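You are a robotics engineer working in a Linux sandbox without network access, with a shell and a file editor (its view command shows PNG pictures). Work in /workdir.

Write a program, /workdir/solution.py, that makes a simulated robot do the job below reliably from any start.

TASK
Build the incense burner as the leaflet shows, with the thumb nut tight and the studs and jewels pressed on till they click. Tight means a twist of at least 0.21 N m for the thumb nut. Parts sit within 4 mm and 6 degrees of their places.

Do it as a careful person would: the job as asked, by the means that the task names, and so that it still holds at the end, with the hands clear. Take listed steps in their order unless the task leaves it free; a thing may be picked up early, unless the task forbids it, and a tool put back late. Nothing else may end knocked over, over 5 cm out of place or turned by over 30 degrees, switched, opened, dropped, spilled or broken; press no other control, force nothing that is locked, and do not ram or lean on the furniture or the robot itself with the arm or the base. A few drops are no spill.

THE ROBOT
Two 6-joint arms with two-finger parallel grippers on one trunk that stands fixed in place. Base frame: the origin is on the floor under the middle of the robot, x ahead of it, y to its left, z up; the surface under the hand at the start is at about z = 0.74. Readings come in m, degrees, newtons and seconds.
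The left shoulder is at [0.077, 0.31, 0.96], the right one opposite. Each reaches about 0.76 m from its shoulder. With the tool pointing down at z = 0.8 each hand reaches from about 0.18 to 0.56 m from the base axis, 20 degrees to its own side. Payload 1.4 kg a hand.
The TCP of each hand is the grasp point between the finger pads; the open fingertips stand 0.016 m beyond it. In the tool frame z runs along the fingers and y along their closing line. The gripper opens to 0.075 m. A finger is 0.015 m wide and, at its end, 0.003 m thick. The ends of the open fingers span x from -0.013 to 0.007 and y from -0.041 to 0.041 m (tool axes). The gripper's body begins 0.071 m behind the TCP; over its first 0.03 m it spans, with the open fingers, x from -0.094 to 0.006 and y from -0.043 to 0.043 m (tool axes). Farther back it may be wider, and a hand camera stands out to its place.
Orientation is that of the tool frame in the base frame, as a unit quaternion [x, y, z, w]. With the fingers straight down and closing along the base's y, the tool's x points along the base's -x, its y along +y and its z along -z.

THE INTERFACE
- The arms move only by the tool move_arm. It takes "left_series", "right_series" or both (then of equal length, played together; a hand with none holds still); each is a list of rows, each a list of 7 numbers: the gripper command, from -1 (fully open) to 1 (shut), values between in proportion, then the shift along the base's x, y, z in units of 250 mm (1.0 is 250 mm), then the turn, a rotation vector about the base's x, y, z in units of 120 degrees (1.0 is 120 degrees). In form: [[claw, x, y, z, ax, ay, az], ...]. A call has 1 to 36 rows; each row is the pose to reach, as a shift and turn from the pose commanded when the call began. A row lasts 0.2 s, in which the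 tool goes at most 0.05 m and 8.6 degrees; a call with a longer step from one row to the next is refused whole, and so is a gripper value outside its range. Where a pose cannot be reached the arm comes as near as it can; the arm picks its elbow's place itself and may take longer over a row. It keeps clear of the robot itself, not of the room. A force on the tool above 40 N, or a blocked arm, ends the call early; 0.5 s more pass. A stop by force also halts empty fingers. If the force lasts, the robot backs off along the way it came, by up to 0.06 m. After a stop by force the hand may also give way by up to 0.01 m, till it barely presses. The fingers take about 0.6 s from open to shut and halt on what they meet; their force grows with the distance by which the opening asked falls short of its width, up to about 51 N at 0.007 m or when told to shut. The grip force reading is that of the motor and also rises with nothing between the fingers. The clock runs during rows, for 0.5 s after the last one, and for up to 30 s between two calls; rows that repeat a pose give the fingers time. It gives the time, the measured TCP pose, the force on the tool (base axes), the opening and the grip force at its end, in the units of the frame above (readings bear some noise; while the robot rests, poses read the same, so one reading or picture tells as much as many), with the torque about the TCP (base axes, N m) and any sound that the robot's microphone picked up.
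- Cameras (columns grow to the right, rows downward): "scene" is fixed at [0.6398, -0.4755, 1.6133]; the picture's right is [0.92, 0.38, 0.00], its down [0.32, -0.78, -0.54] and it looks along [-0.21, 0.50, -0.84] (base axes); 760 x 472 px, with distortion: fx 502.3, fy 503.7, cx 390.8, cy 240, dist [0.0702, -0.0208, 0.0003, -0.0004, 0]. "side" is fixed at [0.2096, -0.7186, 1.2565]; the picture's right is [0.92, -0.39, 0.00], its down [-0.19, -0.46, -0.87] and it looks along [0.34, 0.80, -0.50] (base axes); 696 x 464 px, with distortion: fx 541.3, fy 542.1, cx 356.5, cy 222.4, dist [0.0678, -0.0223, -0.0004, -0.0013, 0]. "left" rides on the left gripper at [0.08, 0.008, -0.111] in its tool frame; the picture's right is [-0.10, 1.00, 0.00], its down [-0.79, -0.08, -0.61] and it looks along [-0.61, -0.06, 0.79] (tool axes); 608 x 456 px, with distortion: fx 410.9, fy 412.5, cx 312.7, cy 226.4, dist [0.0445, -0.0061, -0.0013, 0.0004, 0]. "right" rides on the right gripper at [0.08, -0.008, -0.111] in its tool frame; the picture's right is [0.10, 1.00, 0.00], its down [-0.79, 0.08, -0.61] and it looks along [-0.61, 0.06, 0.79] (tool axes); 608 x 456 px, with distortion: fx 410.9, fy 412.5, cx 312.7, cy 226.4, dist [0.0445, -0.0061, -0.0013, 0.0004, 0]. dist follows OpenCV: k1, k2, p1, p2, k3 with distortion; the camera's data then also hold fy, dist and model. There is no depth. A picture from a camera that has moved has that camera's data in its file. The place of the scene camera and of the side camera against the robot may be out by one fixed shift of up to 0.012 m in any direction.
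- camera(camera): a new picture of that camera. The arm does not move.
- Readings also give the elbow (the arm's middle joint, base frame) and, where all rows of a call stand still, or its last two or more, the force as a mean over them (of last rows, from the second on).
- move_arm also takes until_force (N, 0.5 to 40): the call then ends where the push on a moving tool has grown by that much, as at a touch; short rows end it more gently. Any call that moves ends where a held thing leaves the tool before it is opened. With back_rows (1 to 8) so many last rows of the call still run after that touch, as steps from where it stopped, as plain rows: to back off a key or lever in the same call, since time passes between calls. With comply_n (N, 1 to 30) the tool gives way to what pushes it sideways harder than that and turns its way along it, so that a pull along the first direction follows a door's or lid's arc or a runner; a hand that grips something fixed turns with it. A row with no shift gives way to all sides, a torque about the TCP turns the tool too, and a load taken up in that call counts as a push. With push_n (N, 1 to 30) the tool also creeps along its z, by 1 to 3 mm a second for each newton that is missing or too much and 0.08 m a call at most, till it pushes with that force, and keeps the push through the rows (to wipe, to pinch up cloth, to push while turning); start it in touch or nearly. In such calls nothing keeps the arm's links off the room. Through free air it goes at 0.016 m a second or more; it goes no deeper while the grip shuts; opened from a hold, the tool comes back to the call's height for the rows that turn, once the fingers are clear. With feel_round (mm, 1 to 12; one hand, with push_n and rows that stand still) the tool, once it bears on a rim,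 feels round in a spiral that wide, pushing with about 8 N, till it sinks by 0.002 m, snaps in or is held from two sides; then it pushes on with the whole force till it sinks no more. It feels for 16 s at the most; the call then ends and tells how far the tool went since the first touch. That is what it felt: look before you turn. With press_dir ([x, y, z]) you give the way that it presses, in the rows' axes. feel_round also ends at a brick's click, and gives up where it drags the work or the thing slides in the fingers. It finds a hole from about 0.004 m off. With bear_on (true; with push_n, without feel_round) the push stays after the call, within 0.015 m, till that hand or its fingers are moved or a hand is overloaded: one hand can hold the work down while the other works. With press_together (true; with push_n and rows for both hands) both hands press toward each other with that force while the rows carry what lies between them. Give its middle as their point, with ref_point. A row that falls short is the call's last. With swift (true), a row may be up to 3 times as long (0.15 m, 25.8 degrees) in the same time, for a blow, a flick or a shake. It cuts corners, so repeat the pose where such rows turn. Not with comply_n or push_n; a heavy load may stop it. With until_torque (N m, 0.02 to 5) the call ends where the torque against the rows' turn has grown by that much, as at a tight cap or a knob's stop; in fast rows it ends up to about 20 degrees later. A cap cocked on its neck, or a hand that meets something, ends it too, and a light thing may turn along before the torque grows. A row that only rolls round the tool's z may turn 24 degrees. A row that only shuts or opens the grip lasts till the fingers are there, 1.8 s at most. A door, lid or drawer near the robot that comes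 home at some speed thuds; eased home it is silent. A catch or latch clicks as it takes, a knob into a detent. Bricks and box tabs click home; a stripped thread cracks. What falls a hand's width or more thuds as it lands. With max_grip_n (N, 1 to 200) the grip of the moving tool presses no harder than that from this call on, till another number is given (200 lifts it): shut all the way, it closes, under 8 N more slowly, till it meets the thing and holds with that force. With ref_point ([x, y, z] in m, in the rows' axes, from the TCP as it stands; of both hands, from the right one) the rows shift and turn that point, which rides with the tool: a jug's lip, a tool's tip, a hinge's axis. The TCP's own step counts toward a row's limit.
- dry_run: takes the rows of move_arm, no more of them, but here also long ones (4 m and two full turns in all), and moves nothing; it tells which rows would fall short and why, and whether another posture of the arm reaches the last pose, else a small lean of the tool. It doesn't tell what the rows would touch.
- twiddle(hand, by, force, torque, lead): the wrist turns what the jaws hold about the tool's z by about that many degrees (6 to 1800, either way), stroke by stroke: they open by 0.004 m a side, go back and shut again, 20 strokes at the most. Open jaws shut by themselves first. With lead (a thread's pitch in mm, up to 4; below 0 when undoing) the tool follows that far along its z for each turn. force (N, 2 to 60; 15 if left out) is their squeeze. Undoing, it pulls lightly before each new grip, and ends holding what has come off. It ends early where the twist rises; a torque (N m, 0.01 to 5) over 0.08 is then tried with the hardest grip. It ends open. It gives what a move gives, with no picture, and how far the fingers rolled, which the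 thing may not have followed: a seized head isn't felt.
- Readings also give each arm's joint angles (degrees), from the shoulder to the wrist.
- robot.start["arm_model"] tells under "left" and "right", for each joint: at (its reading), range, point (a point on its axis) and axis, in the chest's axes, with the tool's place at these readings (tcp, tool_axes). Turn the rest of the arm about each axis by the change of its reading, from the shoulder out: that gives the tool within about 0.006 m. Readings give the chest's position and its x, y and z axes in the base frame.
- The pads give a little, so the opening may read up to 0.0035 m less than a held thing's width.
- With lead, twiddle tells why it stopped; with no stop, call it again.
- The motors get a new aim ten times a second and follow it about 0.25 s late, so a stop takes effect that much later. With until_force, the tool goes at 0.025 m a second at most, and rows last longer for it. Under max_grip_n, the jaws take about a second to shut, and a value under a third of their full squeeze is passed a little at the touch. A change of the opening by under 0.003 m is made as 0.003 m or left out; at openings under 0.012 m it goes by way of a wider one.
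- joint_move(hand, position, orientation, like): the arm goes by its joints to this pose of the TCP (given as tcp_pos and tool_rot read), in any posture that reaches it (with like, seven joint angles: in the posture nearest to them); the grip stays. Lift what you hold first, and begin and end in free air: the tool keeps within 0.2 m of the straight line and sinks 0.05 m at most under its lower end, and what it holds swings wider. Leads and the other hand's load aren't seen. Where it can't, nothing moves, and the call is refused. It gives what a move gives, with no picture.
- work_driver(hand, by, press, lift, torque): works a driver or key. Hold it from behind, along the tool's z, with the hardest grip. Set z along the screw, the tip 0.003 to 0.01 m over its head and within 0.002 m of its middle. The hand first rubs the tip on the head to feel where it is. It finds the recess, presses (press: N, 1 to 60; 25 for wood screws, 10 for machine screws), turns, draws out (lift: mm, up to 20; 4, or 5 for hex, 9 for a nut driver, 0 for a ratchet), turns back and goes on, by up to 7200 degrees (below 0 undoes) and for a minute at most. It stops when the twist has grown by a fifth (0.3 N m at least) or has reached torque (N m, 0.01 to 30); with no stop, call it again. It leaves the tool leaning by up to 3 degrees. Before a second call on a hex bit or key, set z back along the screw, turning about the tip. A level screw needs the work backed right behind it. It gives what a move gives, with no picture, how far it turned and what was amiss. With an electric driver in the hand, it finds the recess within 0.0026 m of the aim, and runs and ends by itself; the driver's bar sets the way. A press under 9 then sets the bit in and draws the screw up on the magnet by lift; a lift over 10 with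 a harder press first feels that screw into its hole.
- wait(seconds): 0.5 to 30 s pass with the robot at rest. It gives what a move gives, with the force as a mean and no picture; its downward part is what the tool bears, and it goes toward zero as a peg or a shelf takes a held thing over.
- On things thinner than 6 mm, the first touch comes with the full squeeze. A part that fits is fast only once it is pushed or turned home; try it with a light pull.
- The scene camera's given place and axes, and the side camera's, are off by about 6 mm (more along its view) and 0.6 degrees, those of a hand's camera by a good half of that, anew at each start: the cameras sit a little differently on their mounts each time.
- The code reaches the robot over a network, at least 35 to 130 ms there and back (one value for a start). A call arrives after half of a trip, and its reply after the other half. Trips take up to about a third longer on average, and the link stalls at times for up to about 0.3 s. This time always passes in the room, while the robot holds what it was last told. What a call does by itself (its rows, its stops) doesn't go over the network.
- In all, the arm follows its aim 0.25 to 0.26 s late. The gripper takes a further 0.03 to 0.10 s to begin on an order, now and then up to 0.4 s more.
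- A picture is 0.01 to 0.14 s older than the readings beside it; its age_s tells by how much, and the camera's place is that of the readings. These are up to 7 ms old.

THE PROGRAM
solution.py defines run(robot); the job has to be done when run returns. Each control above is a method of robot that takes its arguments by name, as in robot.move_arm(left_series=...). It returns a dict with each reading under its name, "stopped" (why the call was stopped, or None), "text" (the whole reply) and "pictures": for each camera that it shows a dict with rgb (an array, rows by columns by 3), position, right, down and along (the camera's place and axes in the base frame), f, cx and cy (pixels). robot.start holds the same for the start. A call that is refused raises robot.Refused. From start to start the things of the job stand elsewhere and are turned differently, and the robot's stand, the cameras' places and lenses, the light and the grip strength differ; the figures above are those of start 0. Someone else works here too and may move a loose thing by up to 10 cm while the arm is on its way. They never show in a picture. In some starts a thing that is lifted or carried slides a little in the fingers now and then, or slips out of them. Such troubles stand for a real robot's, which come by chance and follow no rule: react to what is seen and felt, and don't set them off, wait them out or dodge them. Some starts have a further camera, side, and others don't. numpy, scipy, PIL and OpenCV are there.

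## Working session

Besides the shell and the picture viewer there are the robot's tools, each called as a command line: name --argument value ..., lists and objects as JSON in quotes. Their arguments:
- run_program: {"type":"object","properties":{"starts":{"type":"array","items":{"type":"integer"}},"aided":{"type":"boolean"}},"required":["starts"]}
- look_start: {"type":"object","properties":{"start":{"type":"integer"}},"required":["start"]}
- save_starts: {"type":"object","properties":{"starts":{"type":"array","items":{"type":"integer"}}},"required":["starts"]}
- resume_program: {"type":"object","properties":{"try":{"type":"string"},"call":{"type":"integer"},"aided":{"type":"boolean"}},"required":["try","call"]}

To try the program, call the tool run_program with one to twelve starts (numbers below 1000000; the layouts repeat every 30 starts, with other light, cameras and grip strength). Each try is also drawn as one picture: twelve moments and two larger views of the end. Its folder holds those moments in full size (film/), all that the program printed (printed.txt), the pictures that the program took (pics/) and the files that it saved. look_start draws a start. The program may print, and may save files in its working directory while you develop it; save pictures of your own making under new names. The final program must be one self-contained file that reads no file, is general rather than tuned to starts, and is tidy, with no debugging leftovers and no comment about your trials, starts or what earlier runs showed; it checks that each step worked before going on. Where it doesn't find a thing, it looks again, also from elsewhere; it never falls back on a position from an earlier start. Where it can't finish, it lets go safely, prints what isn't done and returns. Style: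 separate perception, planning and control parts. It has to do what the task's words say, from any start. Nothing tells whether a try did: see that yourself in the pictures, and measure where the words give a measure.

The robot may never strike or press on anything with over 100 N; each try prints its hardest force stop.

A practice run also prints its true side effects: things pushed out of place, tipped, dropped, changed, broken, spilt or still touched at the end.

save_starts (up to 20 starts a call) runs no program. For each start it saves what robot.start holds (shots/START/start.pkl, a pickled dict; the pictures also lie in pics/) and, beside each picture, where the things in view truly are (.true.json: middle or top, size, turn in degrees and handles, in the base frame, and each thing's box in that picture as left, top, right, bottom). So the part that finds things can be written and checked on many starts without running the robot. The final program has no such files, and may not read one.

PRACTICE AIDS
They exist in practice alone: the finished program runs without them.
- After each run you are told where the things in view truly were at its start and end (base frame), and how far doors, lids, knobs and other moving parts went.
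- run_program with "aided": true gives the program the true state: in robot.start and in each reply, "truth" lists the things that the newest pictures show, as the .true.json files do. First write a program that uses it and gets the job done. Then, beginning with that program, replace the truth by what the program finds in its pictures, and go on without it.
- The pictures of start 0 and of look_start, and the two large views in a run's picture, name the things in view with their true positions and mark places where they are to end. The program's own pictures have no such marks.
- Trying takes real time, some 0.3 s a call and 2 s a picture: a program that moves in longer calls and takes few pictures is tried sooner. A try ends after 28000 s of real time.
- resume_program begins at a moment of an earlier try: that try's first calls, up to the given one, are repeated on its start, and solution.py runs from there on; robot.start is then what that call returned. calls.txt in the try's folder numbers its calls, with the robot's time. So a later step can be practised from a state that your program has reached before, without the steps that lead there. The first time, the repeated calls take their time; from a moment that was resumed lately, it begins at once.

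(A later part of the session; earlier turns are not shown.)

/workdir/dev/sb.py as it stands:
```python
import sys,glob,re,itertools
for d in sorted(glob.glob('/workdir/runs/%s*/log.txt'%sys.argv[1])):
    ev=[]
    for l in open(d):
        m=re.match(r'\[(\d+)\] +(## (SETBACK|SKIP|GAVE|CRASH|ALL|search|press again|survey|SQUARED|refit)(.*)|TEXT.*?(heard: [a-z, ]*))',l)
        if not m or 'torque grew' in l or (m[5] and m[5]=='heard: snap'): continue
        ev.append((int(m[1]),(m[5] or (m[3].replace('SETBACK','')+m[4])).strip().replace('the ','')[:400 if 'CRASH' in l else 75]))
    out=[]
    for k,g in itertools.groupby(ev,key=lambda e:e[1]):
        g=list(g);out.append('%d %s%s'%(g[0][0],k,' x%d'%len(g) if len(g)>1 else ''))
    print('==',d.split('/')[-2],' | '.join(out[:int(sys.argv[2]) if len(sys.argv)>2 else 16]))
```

View /workdir/dev/v.png

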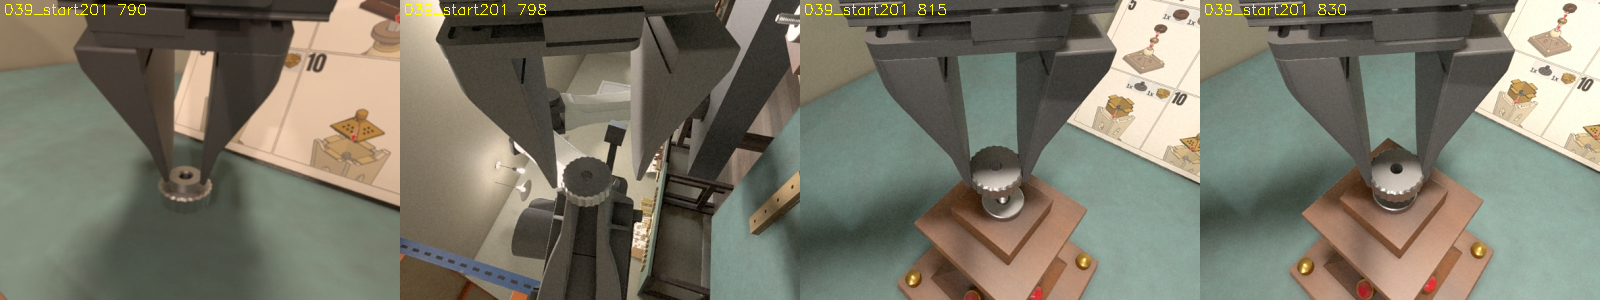

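run_program --starts '[201,202,212,213,214,215,216,217,218,219,220,221]'

```text
start 201: the program ran to its end; ended at 1483 s after 1027 calls; force stops 0; side effects: none; picture: runs/040_start201/film.png
truly, at the start (base frame, m): burner foot middle [0.495, -0.08, 0.822], turned 78.0 degrees; brass band middle [0.312, 0.266, 0.745], turned -164.0 degrees; turned bead middle [0.457, 0.364, 0.756], turned -170.0 degrees; brass band middle [0.439, 0.166, 0.745], turned -40.0 degrees; flared neck middle [0.4, 0.25, 0.752], turned 95.0 degrees; square capital middle [0.543, 0.074, 0.753], turned -99.0 degrees; thick washer middle [0.635, 0.259, 0.743], turned 169.0 degrees; burner body middle [0.538, -0.261, 0.79], turned -107.0 degrees; brass liner middle [0.608, -0.422, 0.758], turned -37.0 degrees; iron grate middle [0.48, -0.44, 0.75], turned 66.0 degrees; pierced lid middle [0.303, -0.1, 0.766], turned -151.0 degrees; thumb nut middle [0.492, 0.247, 0.747], turned 172.0 degrees; brass corner stud middle [0.32, 0.04, 0.749], turned 36.0 degrees; red jewel middle [0.335, -0.007, 0.746], turned -84.0 degrees; brass corner stud middle [0.229, -0.11, 0.749], turned -89.0 degrees; red jewel middle [0.187, -0.217, 0.746], turned -83.0 degrees
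truly, at the end (base frame, m): burner foot middle [0.371, 0.045, 0.822], turned 89.0 degrees; brass band middle [0.372, 0.044, 0.789], turned 135.0 degrees; turned bead middle [0.372, 0.045, 0.81], turned 71.0 degrees; brass band middle [0.371, 0.044, 0.831], turned -41.0 degrees; flared neck middle [0.371, 0.045, 0.848], turned 63.0 degrees; square capital middle [0.371, 0.045, 0.872], turned -1.0 degrees; thick washer middle [0.371, 0.045, 0.888], turned 113.0 degrees; burner body middle [0.371, 0.046, 0.919], turned -91.0 degrees; brass liner middle [0.37, 0.046, 0.944], turned 90.0 degrees; iron grate middle [0.37, 0.045, 0.94], turned 126.0 degrees; pierced lid middle [0.37, 0.046, 0.981], turned -91.0 degrees; thumb nut middle [0.371, 0.045, 0.899], turned 79.0 degrees; brass corner stud middle [0.43, 0.102, 0.761], turned 79.0 degrees; red jewel middle [0.334, 0.046, 0.776], turned 150.0 degrees; brass corner stud middle [0.314, 0.104, 0.761], turned -153.0 degrees; brass corner stud middle [0.428, -0.014, 0.761], turned 123.0 degrees

start 202: the program ran to its end; ended at 4989 s after 2709 calls; force stops 0; side effects: none; picture: runs/040_start202/film.png
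truly, at the start (base frame, m): burner foot middle [0.51, -0.048, 0.822], turned 171.0 degrees; brass band middle [0.295, -0.107, 0.745], turned -154.0 degrees; turned bead middle [0.454, 0.24, 0.756], turned -33.0 degrees; brass band middle [0.397, 0.355, 0.745], turned -92.0 degrees; flared neck middle [0.316, 0.042, 0.752], turned 125.0 degrees; square capital middle [0.539, 0.417, 0.753], turned -173.0 degrees; thick washer middle [0.546, 0.288, 0.743], turned -4.0 degrees; burner body middle [0.63, -0.25, 0.79], turned -79.0 degrees; brass liner middle [0.584, -0.446, 0.758], turned -71.0 degrees; iron grate middle [0.514, -0.284, 0.75], turned -158.0 degrees; pierced lid middle [0.469, -0.188, 0.766], turned 120.0 degrees; thumb nut middle [0.46, 0.085, 0.747], turned 170.0 degrees; brass corner stud middle [0.406, -0.395, 0.749], turned -58.0 degrees; red jewel middle [0.326, 0.107, 0.746], turned -25.0 degrees; brass corner stud middle [0.381, -0.097, 0.749], turned 17.0 degrees; red jewel middle [0.448, -0.273, 0.746], turned 85.0 degrees
truly, at the end (base frame, m): burner foot middle [0.37, 0.034, 0.822], turned 180.0 degrees; brass band middle [0.371, 0.034, 0.831], turned -178.0 degrees; turned bead middle [0.371, 0.034, 0.81], turned -153.0 degrees; brass band middle [0.37, 0.035, 0.789], turned 118.0 degrees; flared neck middle [0.37, 0.033, 0.847], turned 126.0 degrees; square capital middle [0.37, 0.034, 0.872], turned -180.0 degrees; thick washer middle [0.37, 0.033, 0.888], turned -59.0 degrees; burner body middle [0.758, -0.446, 0.778], turned -19.0 degrees; brass liner middle [0.584, -0.446, 0.758], turned -71.0 degrees; iron grate middle [0.514, -0.284, 0.75], turned -158.0 degrees; pierced lid middle [0.468, -0.188, 0.766], turned 120.0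 degrees; thumb nut middle [0.37, 0.034, 0.899], turned 153.0 degrees; brass corner stud middle [0.311, -0.023, 0.761], turned -138.0 degrees; red jewel middle [0.407, 0.034, 0.776], turned -126.0 degrees; brass corner stud middle [0.427, -0.024, 0.761], turned 58.0 degrees; red jewel middle [0.332, 0.034, 0.776], turned 11.0 degrees

start 212: the program ran to its end; ended at 1476 s after 1007 calls; force stops 0; side effects: none; picture: runs/040_start212/film.png
truly, at the start (base frame, m): burner foot middle [0.5, 0.018, 0.822], turned -90.0 degrees; brass band middle [0.605, 0.133, 0.745], turned -54.0 degrees; turned bead middle [0.35, 0.11, 0.756], turned -71.0 degrees; brass band middle [0.444, 0.391, 0.745], turned 86.0 degrees; flared neck middle [0.35, 0.327, 0.752], turned -64.0 degrees; square capital middle [0.493, 0.287, 0.753], turned -83.0 degrees; thick washer middle [0.638, 0.25, 0.743], turned 92.0 degrees; burner body middle [0.611, -0.176, 0.79], turned -39.0 degrees; brass liner middle [0.607, -0.315, 0.758], turned 53.0 degrees; iron grate middle [0.39, -0.31, 0.75], turned -130.0 degrees; pierced lid middle [0.502, -0.142, 0.766], turned -91.0 degrees; thumb nut middle [0.608, 0.196, 0.747], turned 118.0 degrees; brass corner stud middle [0.366, 0.005, 0.749], turned 163.0 degrees; red jewel middle [0.491, 0.137, 0.746], turned -175.0 degrees; brass corner stud middle [0.461, -0.228, 0.749], turned -105.0 degrees; red jewel middle [0.35, 0.188, 0.746], turned -32.0 degrees
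truly, at the end (base frame, m): burner foot middle [0.374, 0.045, 0.822], turned 179.0 degrees; turned bead middle [0.374, 0.046, 0.81], turned -137.0 degrees; brass band middle [0.373, 0.046, 0.789], turned -109.0 degrees; square capital middle [0.374, 0.045, 0.872], turned -90.0 degrees; thick washer middle [0.374, 0.046, 0.888], turned 35.0 degrees; burner body middle [0.375, 0.044, 0.919], turned -1.0 degrees; brass liner middle [0.375, 0.044, 0.944], turned 178.0 degrees; iron grate middle [0.373, 0.044, 0.94], turned -86.0 degrees; pierced lid middle [0.373, 0.046, 0.981], turned -92.0 degrees; thumb nut middle [0.374, 0.045, 0.899], turned -41.0 degrees; brass corner stud middle [0.431, -0.014, 0.762], turned -171.0 degrees; red jewel middle [0.373, 0.008, 0.776], turned 114.0 degrees; brass corner stud middle [0.317, 0.104, 0.761], turned 131.0 degrees; red jewel middle [0.411, 0.045, 0.776], turned -103.0 degrees; brass corner stud middle [0.433, 0.102, 0.762], turned 150.0 degrees; red jewel middle [0.336, 0.046, 0.776], turned -4.0 degrees

start 213: the program ran to its end; ended at 1628 s after 1134 calls; force stops 0; side effects: none; picture: runs/040_start213/film.png
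truly, at the start (base frame, m): burner foot middle [0.5, 0.118, 0.822], turned -90.0 degrees; brass band middle [0.49, 0.438, 0.745], turned -45.0 degrees; turned bead middle [0.377, 0.427, 0.756], turned -5.0 degrees; brass band middle [0.541, 0.54, 0.745], turned -16.0 degrees; flared neck middle [0.634, 0.181, 0.752], turned 125.0 degrees; square capital middle [0.604, 0.424, 0.753], turned -49.0 degrees; thick washer middle [0.546, 0.263, 0.743], turned 166.0 degrees; burner body middle [0.534, -0.1, 0.79], turned -86.0 degrees; brass liner middle [0.672, -0.185, 0.758], turned -32.0 degrees; iron grate middle [0.439, -0.264, 0.75], turned -84.0 degrees; pierced lid middle [0.333, 0.186, 0.766], turned 35.0 degrees; thumb nut middle [0.471, 0.283, 0.747], turned -162.0 degrees; brass corner stud middle [0.534, 0.222, 0.749], turned 149.0 degrees; red jewel middle [0.303, 0.028, 0.746], turned 99.0 degrees; brass corner stud middle [0.53, 0.02, 0.749], turned 2.0 degrees; red jewel middle [0.303, -0.031, 0.746], turned -12.0 degrees
truly, at the end (base frame, m): burner foot middle [0.368, 0.089, 0.822], turned -180.0 degrees; brass band middle [0.368, 0.089, 0.789], turned -90.0 degrees; turned bead middle [0.368, 0.089, 0.81], turned 9.0 degrees; square capital middle [0.368, 0.089, 0.872], turned -89.0 degrees; burner body middle [0.367, 0.089, 0.919], turned 1.0 degrees; brass liner middle [0.367, 0.089, 0.944], turned 91.0 degrees; iron grate middle [0.368, 0.088, 0.94], turned -24.0 degrees; pierced lid middle [0.366, 0.09, 0.981], turned 0.0 degrees; brass corner stud middle [0.31, 0.147, 0.761], turned -125.0 degrees; red jewel middle [0.405, 0.089, 0.776], turned 87.0 degrees; brass corner stud middle [0.426, 0.031, 0.761], turned 101.0 degrees; red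 jewel middle [0.33, 0.089, 0.776], turned -112.0 degrees; brass corner stud middle [0.31, 0.031, 0.761], turned 114.0 degrees; red jewel middle [0.368, 0.052, 0.776], turned 2.0 degrees; brass corner stud middle [0.426, 0.147, 0.762], turned 33.0 degrees; red jewel middle [0.368, 0.127, 0.776], turned 6.0 degrees

start 214: the program ran to its end; ended at 1639 s after 1094 calls; force stops 0; side effects: none; picture: runs/040_start214/film.png
truly, at the start (base frame, m): burner foot middle [0.488, 0.106, 0.822], turned -115.0 degrees; brass band middle [0.711, 0.344, 0.745], turned -162.0 degrees; turned bead middle [0.708, 0.417, 0.756], turned -89.0 degrees; brass band middle [0.48, 0.432, 0.745], turned -15.0 degrees; flared neck middle [0.62, 0.395, 0.752], turned -165.0 degrees; square capital middle [0.534, 0.271, 0.753], turned -83.0 degrees; thick washer middle [0.582, 0.489, 0.743], turned -40.0 degrees; burner body middle [0.645, -0.028, 0.79], turned -90.0 degrees; brass liner middle [0.65, -0.188, 0.758], turned -4.0 degrees; iron grate middle [0.537, -0.305, 0.75], turned -11.0 degrees; pierced lid middle [0.455, -0.241, 0.766], turned -84.0 degrees; thumb nut middle [0.423, 0.277, 0.747], turned 14.0 degrees; brass corner stud middle [0.523, -0.095, 0.749], turned -127.0 degrees; red jewel middle [0.351, 0.329, 0.746], turned 101.0 degrees; brass corner stud middle [0.348, 0.043, 0.749], turned -176.0 degrees; red jewel middle [0.648, 0.132, 0.746], turned 78.0 degrees
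truly, at the end (base frame, m): burner foot middle [0.38, 0.091, 0.822], turned 179.0 degrees; turned bead middle [0.381, 0.09, 0.81], turned -120.0 degrees; brass band middle [0.38, 0.09, 0.789], turned 117.0 degrees; square capital middle [0.38, 0.091, 0.872], turned -90.0 degrees; burner body middle [0.379, 0.089, 0.919], turned -89.0 degrees; brass liner middle [0.379, 0.09, 0.944], turned 90.0 degrees; iron grate middle [0.379, 0.091, 0.94], turned 17.0 degrees; pierced lid middle [0.38, 0.091, 0.981], turned 0.0 degrees; thumb nut middle [0.38, 0.091, 0.899], turned -76.0 degrees; brass corner stud middle [0.323, 0.149, 0.762], turned 34.0 degrees; red jewel middle [0.418, 0.09, 0.776], turned 34.0 degrees; brass corner stud middle [0.322, 0.033, 0.761], turned 166.0 degrees; red jewel middle [0.38, 0.053, 0.776], turned -21.0 degrees; brass corner stud middle [0.439, 0.148, 0.761], turned -173.0 degrees; red jewel middle [0.343, 0.091, 0.776], turned -121.0 degrees; brass corner stud middle [0.438, 0.032, 0.762], turned 72.0 degrees

start 215: the program ran to its end; ended at 1571 s after 1039 calls; force stops 0; side effects: none; picture: runs/040_start215/film.png
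truly, at the start (base frame, m): burner foot middle [0.5, 0.118, 0.822], turned -90.0 degrees; brass band middle [0.659, 0.391, 0.745], turned 154.0 degrees; turned bead middle [0.312, 0.304, 0.756], turned 53.0 degrees; brass band middle [0.613, 0.075, 0.745], turned -153.0 degrees; flared neck middle [0.501, 0.487, 0.752], turned 89.0 degrees; square capital middle [0.585, 0.272, 0.753], turned -178.0 degrees; thick washer middle [0.593, 0.355, 0.743], turned 9.0 degrees; burner body middle [0.532, -0.063, 0.79], turned 103.0 degrees; brass liner middle [0.601, -0.252, 0.758], turned -30.0 degrees; iron grate middle [0.439, -0.216, 0.75], turned 107.0 degrees; pierced lid middle [0.321, -0.116, 0.766], turned 76.0 degrees; thumb nut middle [0.359, 0.18, 0.747], turned 43.0 degrees; brass corner stud middle [0.621, 0.151, 0.749], turned -109.0 degrees; red jewel middle [0.343, 0.383, 0.746], turned 44.0 degrees; brass corner stud middle [0.359, 0.113, 0.749], turned 125.0 degrees; red jewel middle [0.483, 0.377, 0.746], turned -125.0 degrees
truly, at the end (base frame, m): burner foot middle [0.369, 0.088, 0.822], turned 180.0 degrees; turned bead middle [0.368, 0.088, 0.81], turned 97.0 degrees; brass band middle [0.368, 0.088, 0.789], turned -64.0 degrees; square capital middle [0.369, 0.088, 0.872], turned 180.0 degrees; burner body middle [0.368, 0.087, 0.919], turned 180.0 degrees; brass liner middle [0.369, 0.086, 0.944], turned 90.0 degrees; iron grate middle [0.369, 0.085, 0.94], turned 152.0 degrees; pierced lid middle [0.367, 0.086, 0.981], turned 90.0 degrees; brass corner stud middle [0.311, 0.146, 0.762], turned 131.0 degrees; red jewel middle [0.369, 0.05, 0.776], turned 100.0 degrees; brass corner stud middle [0.426, 0.029, 0.762], turned 175.0 degrees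; red jewel middle [0.369, 0.125, 0.776], turned -59.0 degrees; brass corner stud middle [0.427, 0.145, 0.762], turned 65.0 degrees; red jewel middle [0.406, 0.087, 0.776], turned 65.0 degrees; stud block middle [0.395, -0.082, 0.746], turned -90.0 degrees

start 216: the program ran to its end; ended at 1456 s after 1020 calls; force stops 0; side effects: none; picture: runs/040_start216/film.png
truly, at the start (base frame, m): burner foot middle [0.487, 0.085, 0.822], turned -101.0 degrees; brass band middle [0.521, 0.39, 0.745], turned 130.0 degrees; turned bead middle [0.354, 0.12, 0.756], turned 42.0 degrees; brass band middle [0.621, 0.116, 0.745], turned -24.0 degrees; flared neck middle [0.373, 0.439, 0.752], turned 134.0 degrees; square capital middle [0.6, 0.248, 0.753], turned -148.0 degrees; thick washer middle [0.458, 0.369, 0.743], turned 72.0 degrees; burner body middle [0.604, -0.108, 0.79], turned -16.0 degrees; brass liner middle [0.592, -0.37, 0.758], turned -123.0 degrees; iron grate middle [0.303, -0.246, 0.75], turned 19.0 degrees; pierced lid middle [0.467, -0.069, 0.766], turned 117.0 degrees; thumb nut middle [0.592, 0.413, 0.747], turned -12.0 degrees; brass corner stud middle [0.494, 0.305, 0.749], turned 112.0 degrees; red jewel middle [0.653, 0.35, 0.746], turned 153.0 degrees; brass corner stud middle [0.501, -0.179, 0.749], turned -14.0 degrees; red jewel middle [0.632, -0.008, 0.746], turned 52.0 degrees
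truly, at the end (base frame, m): burner foot middle [0.375, 0.061, 0.822], turned 180.0 degrees; brass band middle [0.376, 0.061, 0.789], turned -98.0 degrees; turned bead middle [0.376, 0.061, 0.81], turned -29.0 degrees; brass band middle [0.375, 0.062, 0.831], turned -54.0 degrees; square capital middle [0.375, 0.061, 0.872], turned -180.0 degrees; thick washer middle [0.375, 0.061, 0.888], turned 2.0 degrees; burner body middle [0.376, 0.062, 0.919], turned 0.0 degrees; brass liner middle [0.375, 0.062, 0.944], turned 1.0 degrees; iron grate middle [0.375, 0.06, 0.94], turned 124.0 degrees; pierced lid middle [0.374, 0.063, 0.981], turned 91.0 degrees; thumb nut middle [0.375, 0.061, 0.899], turned 50.0 degrees; brass corner stud middle [0.317, 0.003, 0.762], turned -8.0 degrees; red jewel middle [0.375, 0.024, 0.776], turned 24.0 degrees; brass corner stud middle [0.433, 0.003, 0.761], turned 169.0 degrees; brass corner stud middle [0.317, 0.119, 0.761], turned 51.0 degrees; red jewel middle [0.412, 0.061, 0.776], turned -147.0 degrees

start 217: the program ran to its end; ended at 1550 s after 1077 calls; force stops 0; side effects: none; picture: runs/040_start217/film.png
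truly, at the start (base frame, m): burner foot middle [0.5, 0.018, 0.822], turned -90.0 degrees; brass band middle [0.441, 0.268, 0.745], turned -133.0 degrees; turned bead middle [0.53, 0.139, 0.756], turned 32.0 degrees; brass band middle [0.421, 0.15, 0.745], turned 145.0 degrees; flared neck middle [0.473, 0.369, 0.752], turned 53.0 degrees; square capital middle [0.555, 0.253, 0.753], turned -62.0 degrees; thick washer middle [0.668, -0.02, 0.743], turned -11.0 degrees; burner body middle [0.589, -0.153, 0.79], turned 39.0 degrees; brass liner middle [0.485, -0.413, 0.758], turned 26.0 degrees; iron grate middle [0.298, -0.175, 0.75], turned 103.0 degrees; pierced lid middle [0.475, -0.158, 0.766], turned -166.0 degrees; thumb nut middle [0.351, 0.127, 0.747], turned -65.0 degrees; brass corner stud middle [0.612, -0.338, 0.749], turned 106.0 degrees; red jewel middle [0.329, 0.245, 0.746], turned 113.0 degrees; brass corner stud middle [0.459, -0.244, 0.749], turned 149.0 degrees; red jewel middle [0.391, 0.064, 0.746], turned -79.0 degrees
truly, at the end (base frame, m): burner foot middle [0.356, -0.016, 0.822], turned -90.0 degrees; turned bead middle [0.357, -0.016, 0.81], turned 25.0 degrees; brass band middle [0.356, -0.015, 0.789], turned -51.0 degrees; square capital middle [0.356, -0.016, 0.872], turned -90.0 degrees; thick washer middle [0.357, -0.016, 0.888], turned 15.0 degrees; burner body middle [0.356, -0.016, 0.919], turned 90.0 degrees; brass liner middle [0.355, -0.016, 0.944], turned 90.0 degrees; iron grate middle [0.356, -0.017, 0.94], turned 119.0 degrees; pierced lid middle [0.354, -0.017, 0.981], turned -180.0 degrees; thumb nut middle [0.356, -0.016, 0.899], turned -108.0 degrees; brass corner stud middle [0.414, -0.074, 0.761], turned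 -71.0 degrees; red jewel middle [0.319, -0.015, 0.776], turned -171.0 degrees; brass corner stud middle [0.299, 0.043, 0.761], turned 105.0 degrees; red jewel middle [0.394, -0.016, 0.776], turned -7.0 degrees; brass corner stud middle [0.415, 0.042, 0.761], turned 93.0 degrees; red jewel middle [0.356, -0.053, 0.776], turned 166.0 degrees

start 218: the program ran to its end; ended at 1587 s after 1043 calls; force stops 0; side effects: none; picture: runs/040_start218/film.png
truly, at the start (base frame, m): burner foot middle [0.481, 0.083, 0.822], turned -5.0 degrees; brass band middle [0.348, 0.294, 0.745], turned 11.0 degrees; turned bead middle [0.219, 0.284, 0.756], turned -17.0 degrees; brass band middle [0.432, 0.377, 0.745], turned 82.0 degrees; flared neck middle [0.608, 0.402, 0.752], turned -74.0 degrees; square capital middle [0.449, 0.244, 0.753], turned -67.0 degrees; thick washer middle [0.352, 0.192, 0.743], turned -64.0 degrees; burner body middle [0.421, -0.163, 0.79], turned 2.0 degrees; brass liner middle [0.6, -0.293, 0.758], turned -112.0 degrees; iron grate middle [0.229, -0.252, 0.75], turned 27.0 degrees; pierced lid middle [0.436, -0.272, 0.766], turned -50.0 degrees; thumb nut middle [0.607, 0.32, 0.747], turned -87.0 degrees; brass corner stud middle [0.213, 0.023, 0.749], turned 106.0 degrees; red jewel middle [0.223, 0.398, 0.746], turned 16.0 degrees; brass corner stud middle [0.352, -0.163, 0.747], turned -19.0 degrees; red jewel middle [0.256, 0.08, 0.746], turned -177.0 degrees
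truly, at the end (base frame, m): burner foot middle [0.363, 0.096, 0.822], turned -90.0 degrees; brass band middle [0.364, 0.097, 0.789], turned -139.0 degrees; turned bead middle [0.364, 0.097, 0.81], turned 159.0 degrees; brass band middle [0.363, 0.096, 0.831], turned 52.0 degrees; flared neck middle [0.364, 0.096, 0.848], turned -119.0 degrees; square capital middle [0.363, 0.096, 0.872], turned -90.0 degrees; thick washer middle [0.363, 0.096, 0.888], turned -153.0 degrees; burner body middle [0.363, 0.097, 0.919], turned 90.0 degrees; brass liner middle [0.362, 0.097, 0.944], turned 0.0 degrees; pierced lid middle [0.363, 0.096, 0.981], turned 1.0 degrees; thumb nut middle [0.363, 0.096, 0.899], turned -146.0 degrees; brass corner stud middle [0.306, 0.155, 0.761], turned -110.0 degrees; red jewel middle [0.363, 0.059, 0.776], turned 169.0 degrees; brass corner stud middle [0.422, 0.154, 0.761], turned 74.0 degrees; red jewel middle [0.326, 0.097, 0.776], turned 100.0 degrees; brass corner stud middle [0.421, 0.038, 0.761], turned 93.0 degrees

start 219: the program ran to its end; ended at 1572 s after 1069 calls; force stops 0; side effects: none; picture: runs/040_start219/film.png
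truly, at the start (base frame, m): burner foot middle [0.532, 0.075, 0.822], turned 72.0 degrees; brass band middle [0.328, 0.464, 0.745], turned -146.0 degrees; turned bead middle [0.425, 0.387, 0.756], turned -173.0 degrees; brass band middle [0.584, 0.482, 0.745], turned 14.0 degrees; flared neck middle [0.656, 0.347, 0.752], turned 65.0 degrees; square capital middle [0.582, 0.231, 0.753], turned -105.0 degrees; thick washer middle [0.439, 0.231, 0.743], turned 123.0 degrees; burner body middle [0.643, -0.101, 0.79], turned -105.0 degrees; brass liner middle [0.605, -0.319, 0.758], turned -39.0 degrees; iron grate middle [0.479, -0.246, 0.75], turned 95.0 degrees; pierced lid middle [0.487, -0.345, 0.766], turned -153.0 degrees; thumb nut middle [0.524, 0.341, 0.747], turned 148.0 degrees; brass corner stud middle [0.488, -0.039, 0.749], turned 180.0 degrees; red jewel middle [0.429, 0.321, 0.746], turned 170.0 degrees; brass corner stud middle [0.398, 0.066, 0.749], turned -49.0 degrees; red jewel middle [0.295, 0.222, 0.746], turned -143.0 degrees
truly, at the end (base frame, m): burner foot middle [0.361, 0.063, 0.822], turned 1.0 degrees; brass band middle [0.361, 0.062, 0.789], turned -102.0 degrees; turned bead middle [0.361, 0.062, 0.81], turned -141.0 degrees; square capital middle [0.361, 0.063, 0.872], turned -89.0 degrees; thick washer middle [0.361, 0.063, 0.888], turned 97.0 degrees; burner body middle [0.361, 0.064, 0.919], turned 2.0 degrees; brass liner middle [0.361, 0.065, 0.944], turned 92.0 degrees; iron grate middle [0.361, 0.063, 0.94], turned 142.0 degrees; pierced lid middle [0.359, 0.064, 0.981], turned -88.0 degrees; thumb nut middle [0.361, 0.063, 0.899], turned 9.0 degrees; brass corner stud middle [0.418, 0.121, 0.761], turned 65.0 degrees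; red jewel middle [0.323, 0.062, 0.776], turned 28.0 degrees; brass corner stud middle [0.42, 0.005, 0.762], turned 71.0 degrees; red jewel middle [0.361, 0.1, 0.776], turned -100.0 degrees; brass corner stud middle [0.302, 0.12, 0.761], turned -116.0 degrees; red jewel middle [0.398, 0.063, 0.776], turned 80.0 degrees

start 220: the program ran to its end; ended at 1511 s after 1048 calls; force stops 0; side effects: none; picture: runs/040_start220/film.png
truly, at the start (base frame, m): burner foot middle [0.5, -0.082, 0.822], turned -90.0 degrees; brass band middle [0.34, -0.023, 0.745], turned 128.0 degrees; turned bead middle [0.554, 0.081, 0.756], turned -21.0 degrees; brass band middle [0.633, -0.125, 0.745], turned 76.0 degrees; flared neck middle [0.566, 0.341, 0.752], turned -92.0 degrees; square capital middle [0.681, 0.286, 0.753], turned -156.0 degrees; thick washer middle [0.681, 0.077, 0.743], turned -121.0 degrees; burner body middle [0.622, -0.218, 0.79], turned 12.0 degrees; brass liner middle [0.764, -0.397, 0.758], turned -96.0 degrees; iron grate middle [0.581, -0.501, 0.75], turned -115.0 degrees; pierced lid middle [0.485, -0.285, 0.766], turned 152.0 degrees; thumb nut middle [0.461, 0.079, 0.747], turned -160.0 degrees; brass corner stud middle [0.275, -0.325, 0.749], turned -153.0 degrees; red jewel middle [0.34, -0.128, 0.746], turned -131.0 degrees; brass corner stud middle [0.341, -0.203, 0.749], turned 68.0 degrees; red jewel middle [0.621, 0.018, 0.746], turned -170.0 degrees
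truly, at the end (base frame, m): burner foot middle [0.376, 0.041, 0.822], turned -91.0 degrees; square capital middle [0.376, 0.041, 0.872], turned 89.0 degrees; thick washer middle [0.376, 0.04, 0.888], turned -166.0 degrees; burner body middle [0.376, 0.042, 0.919], turned 89.0 degrees; brass liner middle [0.376, 0.041, 0.944], turned -91.0 degrees; iron grate middle [0.375, 0.04, 0.94], turned -55.0 degrees; pierced lid middle [0.375, 0.041, 0.981], turned 179.0 degrees; thumb nut middle [0.376, 0.041, 0.899], turned -179.0 degrees; brass corner stud middle [0.433, -0.018, 0.761], turned -132.0 degrees; red jewel middle [0.339, 0.041, 0.776], turned 131.0 degrees; brass corner stud middle [0.319, 0.1, 0.761], turned -84.0 degrees; brass corner stud middle [0.317, -0.016, 0.762], turned -29.0 degrees; red jewel middle [0.413, 0.04, 0.776], turned 81.0 degrees; brass corner stud middle [0.435, 0.098, 0.762], turned 38.0 degrees; red jewel middle [0.375, 0.003, 0.776], turned 15.0 degrees; stud block middle [0.395, -0.282, 0.746], turned -90.0 degrees

start 221: the program ran to its end; ended at 1638 s after 1164 calls; force stops 0; side effects: none; picture: runs/040_start221/film.png
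truly, at the start (base frame, m): burner foot middle [0.472, -0.036, 0.822], turned -105.0 degrees; brass band middle [0.387, 0.103, 0.745], turned -106.0 degrees; turned bead middle [0.479, 0.182, 0.756], turned 87.0 degrees; brass band middle [0.607, 0.335, 0.745], turned 76.0 degrees; flared neck middle [0.476, 0.273, 0.752], turned 175.0 degrees; square capital middle [0.57, 0.222, 0.753], turned -3.0 degrees; thick washer middle [0.654, 0.261, 0.743], turned 160.0 degrees; burner body middle [0.629, -0.229, 0.79], turned -20.0 degrees; brass liner middle [0.63, -0.366, 0.758], turned 165.0 degrees; iron grate middle [0.609, -0.108, 0.75], turned -10.0 degrees; pierced lid middle [0.518, -0.235, 0.766], turned 85.0 degrees; thumb nut middle [0.399, 0.268, 0.747], turned -38.0 degrees; brass corner stud middle [0.466, 0.118, 0.749], turned -138.0 degrees; red jewel middle [0.64, 0.034, 0.746], turned 115.0 degrees; brass corner stud middle [0.5, 0.088, 0.749], turned 106.0 degrees; red jewel middle [0.349, -0.327, 0.746], turned -2.0 degrees
truly, at the end (base frame, m): burner foot middle [0.393, 0.044, 0.822], turned 179.0 degrees; brass band middle [0.393, 0.044, 0.789], turned -27.0 degrees; turned bead middle [0.393, 0.043, 0.81], turned -170.0 degrees; brass band middle [0.393, 0.043, 0.831], turned 29.0 degrees; square capital middle [0.393, 0.044, 0.872], turned 0.0 degrees; thick washer middle [0.393, 0.044, 0.888], turned 103.0 degrees; burner body middle [0.393, 0.044, 0.919], turned 0.0 degrees; brass liner middle [0.391, 0.043, 0.944], turned 179.0 degrees; iron grate middle [0.392, 0.04, 0.94], turned 18.0 degrees; pierced lid middle [0.392, 0.044, 0.981], turned 89.0 degrees; thumb nut middle [0.393, 0.044, 0.899], turned -81.0 degrees; brass corner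 stud middle [0.451, 0.102, 0.762], turned 55.0 degrees; red jewel middle [0.392, 0.007, 0.776], turned 33.0 degrees; brass corner stud middle [0.335, 0.103, 0.761], turned 93.0 degrees; red jewel middle [0.43, 0.044, 0.776], turned 19.0 degrees; brass corner stud middle [0.45, -0.014, 0.762], turned -15.0 degrees
```

```bash
cd /workdir; python dev/sb.py 040 | cut -c1-600
```

```text
== 040_start201 37 survey [('stud', 6), ('jewel', 5), ('jewel', 5), ('stud', 3)] [] | 227 stud is not where it was | 649 left arm was stopped (stopped in row 6 (left hand): held thing left tool; c | 649 search capital | 901 refit Squaring capital [-0.4 -0.   0.   0.3  0.  -6.1] | 923 SQUARED 0.4 | 1026 ALL DONE
== 040_start202 37 survey [('body', 7), ('liner', 7), ('stud', 7), ('lid', 6)] [] | 672 left arm was stopped (stopped in row 5 (left hand): held thing left tool; c | 672 search band | 974 refit Squaring capital [ 0.1 -0.2 -0.1  0.3 -0.  -5.9] | 995 SQUARED 0.5 | 1000 body is not where it was | 1001 search body | 1101 no further body is to be seen | 1101 search body | 1202 no further body is to be seen | 1202 search body | 1304 no further body is to be seen | 1304 search body | 1406 no further body is to be seen | 1406 search body | 1507 no further body is to be seen
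== 040_start212 37 survey [('neck', 8), ('jewel', 7)] [] | 871 refit Squaring capital [-0.2 -0.1 -0.  -0.1 -0.1 -6.2] | 894 SQUARED -0.0 | 1006 ALL DONE
== 040_start213 37 survey [('nut', 8), ('body', 8), ('jewel', 8), ('neck', 7), ('jewel', 3)] [ | 195 right arm falls short of its aim | 256 stud is not where it was | 341 right arm falls short of its aim | 577 jewel does not find its way in | 994 refit Squaring capital [-0.1  0.6 -0.4 -0.1 -0.1 -5.9] | 1015 SQUARED 0.8 | 1133 ALL DONE
== 040_start214 37 survey [('stud', 8), ('neck', 6), ('jewel', 5)] [] | 186 stud cannot be taken as planned | 416 search jewel | 418 search room for jewel | 713 left arm was stopped (stopped in row 5 (left hand): held thing left tool; c | 715 search nut | 723 nut is not where it was | 723 search nut | 929 refit Squaring capital [-0.1 -0.1  0.2  0.1  0.1 -6.3] | 951 SQUARED 0.4 | 1030 grate does not get to middle of its seat | 1093 ALL DONE
== 040_start215 37 survey [('stud', 8), ('stud', 7), ('neck', 7), ('jewel', 4)] [] | 149 refit Pressing stud [ 0.2  0.4  2.  -0.   0.1  0. ] | 164 left arm falls short of its aim | 276 search stud | 279 search room for stud | 884 refit Squaring capital [ 0.3 -0.1  0.3 -0.4  0.1 -6.2] | 906 SQUARED 0.2 | 1038 ALL DONE
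== 040_start216 37 survey [('stud', 5)] [] | 238 search stud | 870 refit Squaring capital [-0.3  0.4 -0.4 -0.2  0.2 -6.2] | 891 SQUARED 0.7 | 1019 ALL DONE
== 040_start217 37 survey [('neck', 8), ('jewel', 7), ('stud', 7), ('jewel', 7)] [] | 230 stud is not in fingers | 915 refit Squaring capital [-1.   0.7 -0.  -0.1  0.3 -6.1] | 936 SQUARED 0.6 | 979 refit Lifting body [ 3.  -2.7 -0.3 -0.3 -0.4  0.8] | 1076 ALL DONE
== 040_start218 37 survey [('liner', 8), ('jewel', 7), ('neck', 7), ('jewel', 6), ('body', 6)] | 39 washer is not where it was | 167 stud is not where it was | 645 search washer | 913 refit Squaring capital [-0.4  0.6 -0.1 -0.3 -0.1 -5.5] | 935 SQUARED 0.1 | 1042 ALL DONE
== 040_start219 37 survey [('foot', 7), ('neck', 6), ('body', 5)] [] | 918 refit Squaring capital [ 0.5  0.6 -0.4 -0.2  0.3 -6.1] | 940 SQUARED 0.7 | 1068 ALL DONE
== 040_start220 37 survey [('foot', 8), ('body', 8), ('neck', 7), ('liner', 7), ('lid', 5)] [] | 507 bead is not where it was | 902 refit Squaring capital [-0.2  0.   0.3 -0.3  0.5 -6.1] | 926 SQUARED 0.1 | 1047 ALL DONE
== 040_start221 37 survey [] [] | 250 refit Pressing stud [-0.2  0.4  4.7 -0.1 -0.  -0. ] | 267 refit Pressing stud [-0.2  0.5  4.7 -0.5 -0.1 -0. ] | 280 left arm falls short of its aim | 342 stud is not where it was | 1016 refit Squaring capital [ 0.1  0.7  0.6 -0.4  0.6 -6.1] | 1038 SQUARED -0.1 | 1119 refit Lifting grate [-1.6  2.2 -0.  -0.7 -0.7  0. ] | 1127 left arm was stopped (stopped in row 6 (left hand): held thing left tool; c | 1129 search grate | 1163 ALL DONE
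```

```bash
cd /workdir && grep -n "body" runs/040_start202/log.txt | grep -v None | cut -c1-150 | awk -F'[][]' '$2<1010' | head -40; grep -c scene runs/040_start202/calls.txt; grep -E "scene|side" runs/040_start202/calls.txt | awk '{print $1}' | tr '\n' ' '; awk -F'[][]' '$2>=994 && $2<=1001' runs/040_start202/log.txt | cut -c1-150 | grep -v None
```

```text
99:[26]     fit right body n61 sup 0.72 surprise 0.6 [ 0.1  0.3  0.1  0.   0.  -0.1]
109:[28]     fit right body n40 sup 0.62 surprise 0.6 [ 0.   0.2  0.1  0.1 -0.1 -0. ]
110:[28]     fit right body n29 sup 0.78 surprise 0.6 [-0.1  0.1  0.3  0.  -0.2 -0.2]
121:[30]     fit right body n252 sup 0.73 surprise 0.5 [-0.5  0.5 -0.3  0.1  0.1 -0. ]
133:[32]     fit right body n260 sup 0.74 surprise 0.7 [-0.4 -0.6 -0.1  0.   0.1 -0.2]
144:[34]     fit right body n283 sup 0.78 surprise 0.8 [-0.1  0.3 -0.3 -0.1 -0.   0.1]
158:[37] ## survey [('body', 7), ('liner', 7), ('stud', 7), ('lid', 6)] []
1450:[995] ## move body right cost 6.1 tilt 25 [ 633. -240.  789.] to [373.  40. 869.]
1453:[998]     fit right body n181 sup 0.39 surprise 6.6 [-12.   -1.4   6.2  -0.2   0.4  -1.1]
1454:[998]     fit right body n188 sup 0.62 surprise 3.2 [-8.6 -9.2  5.6 -0.  -0.7 -0.9]
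1458:[1000]     fit right body n194 sup 0.32 surprise 4.1 [-1.5  0.1  1.4  0.2 -0.5 -0.4]
1459:[1000]     fit right body n180 sup 0.36 surprise 3.0 [-3.7  1.9  2.9  0.5 -0.4 -0. ]
1465:[1000] ## SETBACK the body is not where it was
1466:[1001] ## search body
0
[995]     fit left foot n41 sup 0.74 surprise 2.7 [ 3.8 -3.4  3.3 -0.4 -0.5 -0.5]
[995]     fit left capital n182 sup 0.78 surprise 3.3 [-1.9  0.3  0.8 -0.1  0.1  0.6]
[995]    foot [373.  40.] 89.3 cap 0.5 capital [ 0.   0.2 -0.4  0.3 -0.   0.5]
[995] ## SQUARED 0.5
[995] ## move body right cost 6.1 tilt 25 [ 633. -240.  789.] to [373.  40. 869.]
[998]     fit right body n181 sup 0.39 surprise 6.6 [-12.   -1.4   6.2  -0.2   0.4  -1.1]
[998]     fit right body n188 sup 0.62 surprise 3.2 [-8.6 -9.2  5.6 -0.  -0.7 -0.9]
[999]       nudge r [ 9.5  6.7 21.2] -> [ 4.4  5.6  7.1  0.3 -1.   0.4] F [-1.1, 0.3, 2.7]
[1000]     fit right body n194 sup 0.32 surprise 4.1 [-1.5  0.1  1.4  0.2 -0.5 -0.4]
[1000]     fit right body n180 sup 0.36 surprise 3.0 [-3.7  1.9  2.9  0.5 -0.4 -0. ]
[1000]     fit right liner n187 sup 0.77 surprise 2.5 [-5.5 -1.5 -2.7  0.3  0.2 -0.8]
[1000] ## SETBACK the body is not where it was
[1001] ## search body
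```

View /workdir/runs/040_start202/film.png

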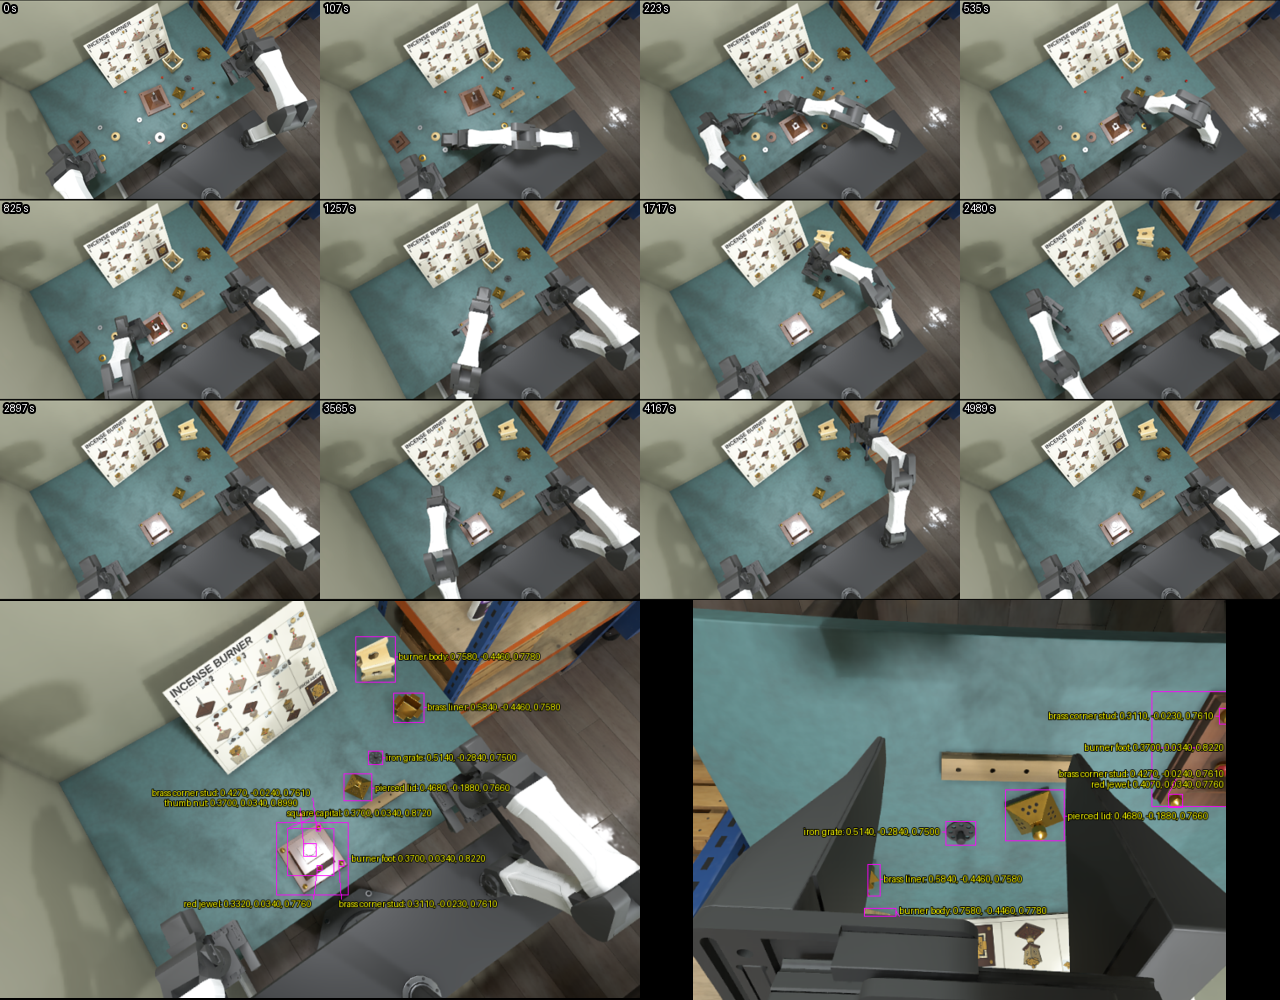

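```bash
cd /workdir && grep camera runs/040_start202/calls.txt | awk '$1>996 && $1<1016 {print $1}' | tr '\n' ' '; H=380 python dev/v.py 4 040s202:998,998_body,1000,1000_body,1003,1005,1007,1009; sed -n 1,8p src/i_routes.py;  sed -n 47,143p src/i_routes.py
```

```text
998 1000 1003 1005 1007 1009 1011 1013 1015 # =============================================================================
# Planning: clearance and routes
# =============================================================================

PARKED = np.array([0.0, -15, 117.5, 77.5, 0, 0])


class Room:
def cloud_balls(shape, pose):
    return np.column_stack([apply(pose, shape.cloud), np.zeros(len(shape.cloud))])


class Obstacles:
    """What one arm has to keep clear of, with the other arm where it is or at the joints given."""

    def __init__(self, world, room, side, but=(), other_joints=None):
        self.hand, self.room = world.hands[side], room
        self.other_arm = world.hands[OTHER[side]].balls(other_joints)
        self.other_arm[FINGERS:, 3] += ARM_GUARD
        self.things = [(inverse(thing.pose), thing.shape, thing.middle) for thing in world.things
                       if thing not in but and not thing.rides_on(self.hand)]
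        self.load = np.concatenate([np.zeros((0, 4))] + [
            cloud_balls(thing.shape, inverse(self.hand.pose) @ thing.pose) for thing in world.riders(self.hand)])

    def gaps(self, balls):
        """For the balls of an arm, fingers first: the distance to the nearest obstacle other than the table top."""
        centres, radii = balls[:, :3], balls[:, 3]
        distance = self.room.distance(centres)
        for to_local, shape, middle in self.things:
            near = ((centres - middle) ** 2).sum(1) < (shape.size + radii + 0.04) ** 2
            if near.any():
                distance[near] = np.minimum(distance[near], shape.distance(apply(to_local, centres[near])))
        gaps = np.minimum(distance - radii, ball_gaps(balls, self.other_arm))
        limbs = slice(FINGERS, len(self.other_arm))
        gaps[limbs] = np.minimum(gaps[limbs], ball_gaps(balls[limbs], self.other_arm[:FINGERS]) - ARM_GUARD)
        return gaps

    def clearance(self, joints):
        balls = np.concatenate([self.hand.balls(joints), carried(self.hand.pose_at(joints), self.load)])
        return min(self.gaps(balls).min(), (balls[:, 2] - balls[:, 3]).min() - TABLE_Z,
                   2 * body_room(self.hand.side, joints, self.hand.gap))

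    def clearance_at(self, tool):
        joints = self.hand.joints_for(tool)
        return -math.inf if joints is None else self.clearance(joints)


def joint_distance(a, b):
    """Roughly how far the hand's parts move between two postures."""
    return norm(np.radians(b - a) * [0.45, 0.45, 0.4, 0.24, 0.17, 0.13])


def way_into_the_open(obstacles, joints, margin):
    """Short steps, each the one that gains most room, by which an arm gets out of a tight place."""
    way = [joints]
    while len(way) < 6 and obstacles.clearance(way[-1]) < 0.04:
        pose = obstacles.hand.pose_at(way[-1])
        steps = [way[-1] + step * 0.025 / joint_distance(0, step) for step in np.concatenate([np.eye(6), -np.eye(6)])]
        steps += [obstacles.hand.joints_for(moved(pose, step * 0.025)) for step in np.concatenate([np.eye(3), -np.eye(3)])]
        steps = [step for step in steps if step is not None and joint_margin(step) > margin]
        best = max([way[-1]] + steps, key=obstacles.clearance)
        if best is way[-1]:
            break
        way.append(best)
    return way[1:]


def ways_up(obstacles, joints):
    """Ways, as lists of postures, on which a route may leave a posture or, backwards, arrive at it."""
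    hand, ways = obstacles.hand, [[]]
    margin = np.clip(joint_margin(joints) - 0.5, 2, 12)
    escape = way_into_the_open(obstacles, joints, margin)
    for before, height in [([], 0.04), ([], 0.09), (escape, 0.0), (escape, 0.12), (escape, 0.22)]:
        pose = hand.pose_at((before or [joints])[-1])
        inward = unit((arm_base(hand.side) - pose[:3, 3]) * [1, 1, 0])
        raised = [hand.joints_for(moved(pose, (UP + inward * back) * height), margin) for back in (0, 0.3, 0.6, 1.0, 1.6)]
        ways += [before + [posture] for posture in raised if posture is not None][:1]
    return ways


def plan_route(obstacles, goal):
    """Postures to pass through on a clear way to the goal, or None; a roomy way is preferred."""
    start = obstacles.hand.joints
    ends = [(joints, obstacles.clearance(joints) - 3 * MM) for joints in (start, goal)]

    @functools.cache
    def passable(a, b, margin):
        postures = np.linspace(a, b, int(joint_distance(np.array(a), np.array(b)) / 0.018) + 3)[1:]
        return all(obstacles.clearance(joints) > min(margin, *(gap + 9 * margin * joint_distance(end, joints) for end, gap in ends))
                   for joints in postures)

    def length(route):
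        return sum(joint_distance(a, b) + 0.03 for a, b in zip(route, route[1:]))

    if passable(tuple(start), tuple(goal), 0.022):
        return [goal]
    drawn_in = [[np.concatenate([end[:1], bent, [0, end[5]]]) for end in (start, goal)]
                for bent in ((15, 85, 55), (-5, 90, 70), (-15, 110, 70), (-10, 100, 10))]
    routes = sorted(([start] + up + over + down[::-1] + [goal]
                     for up, down in itertools.product(ways_up(obstacles, start), ways_up(obstacles, goal))
                     for over in [[]] + drawn_in + [[(a + b) / 2] for a, b in drawn_in]), key=length)
    return next((route[1:] for margin in (0.022, 0.008) for route in routes
                 if all(passable(tuple(a), tuple(b), margin) for a, b in zip(route, route[1:]))), None)
```

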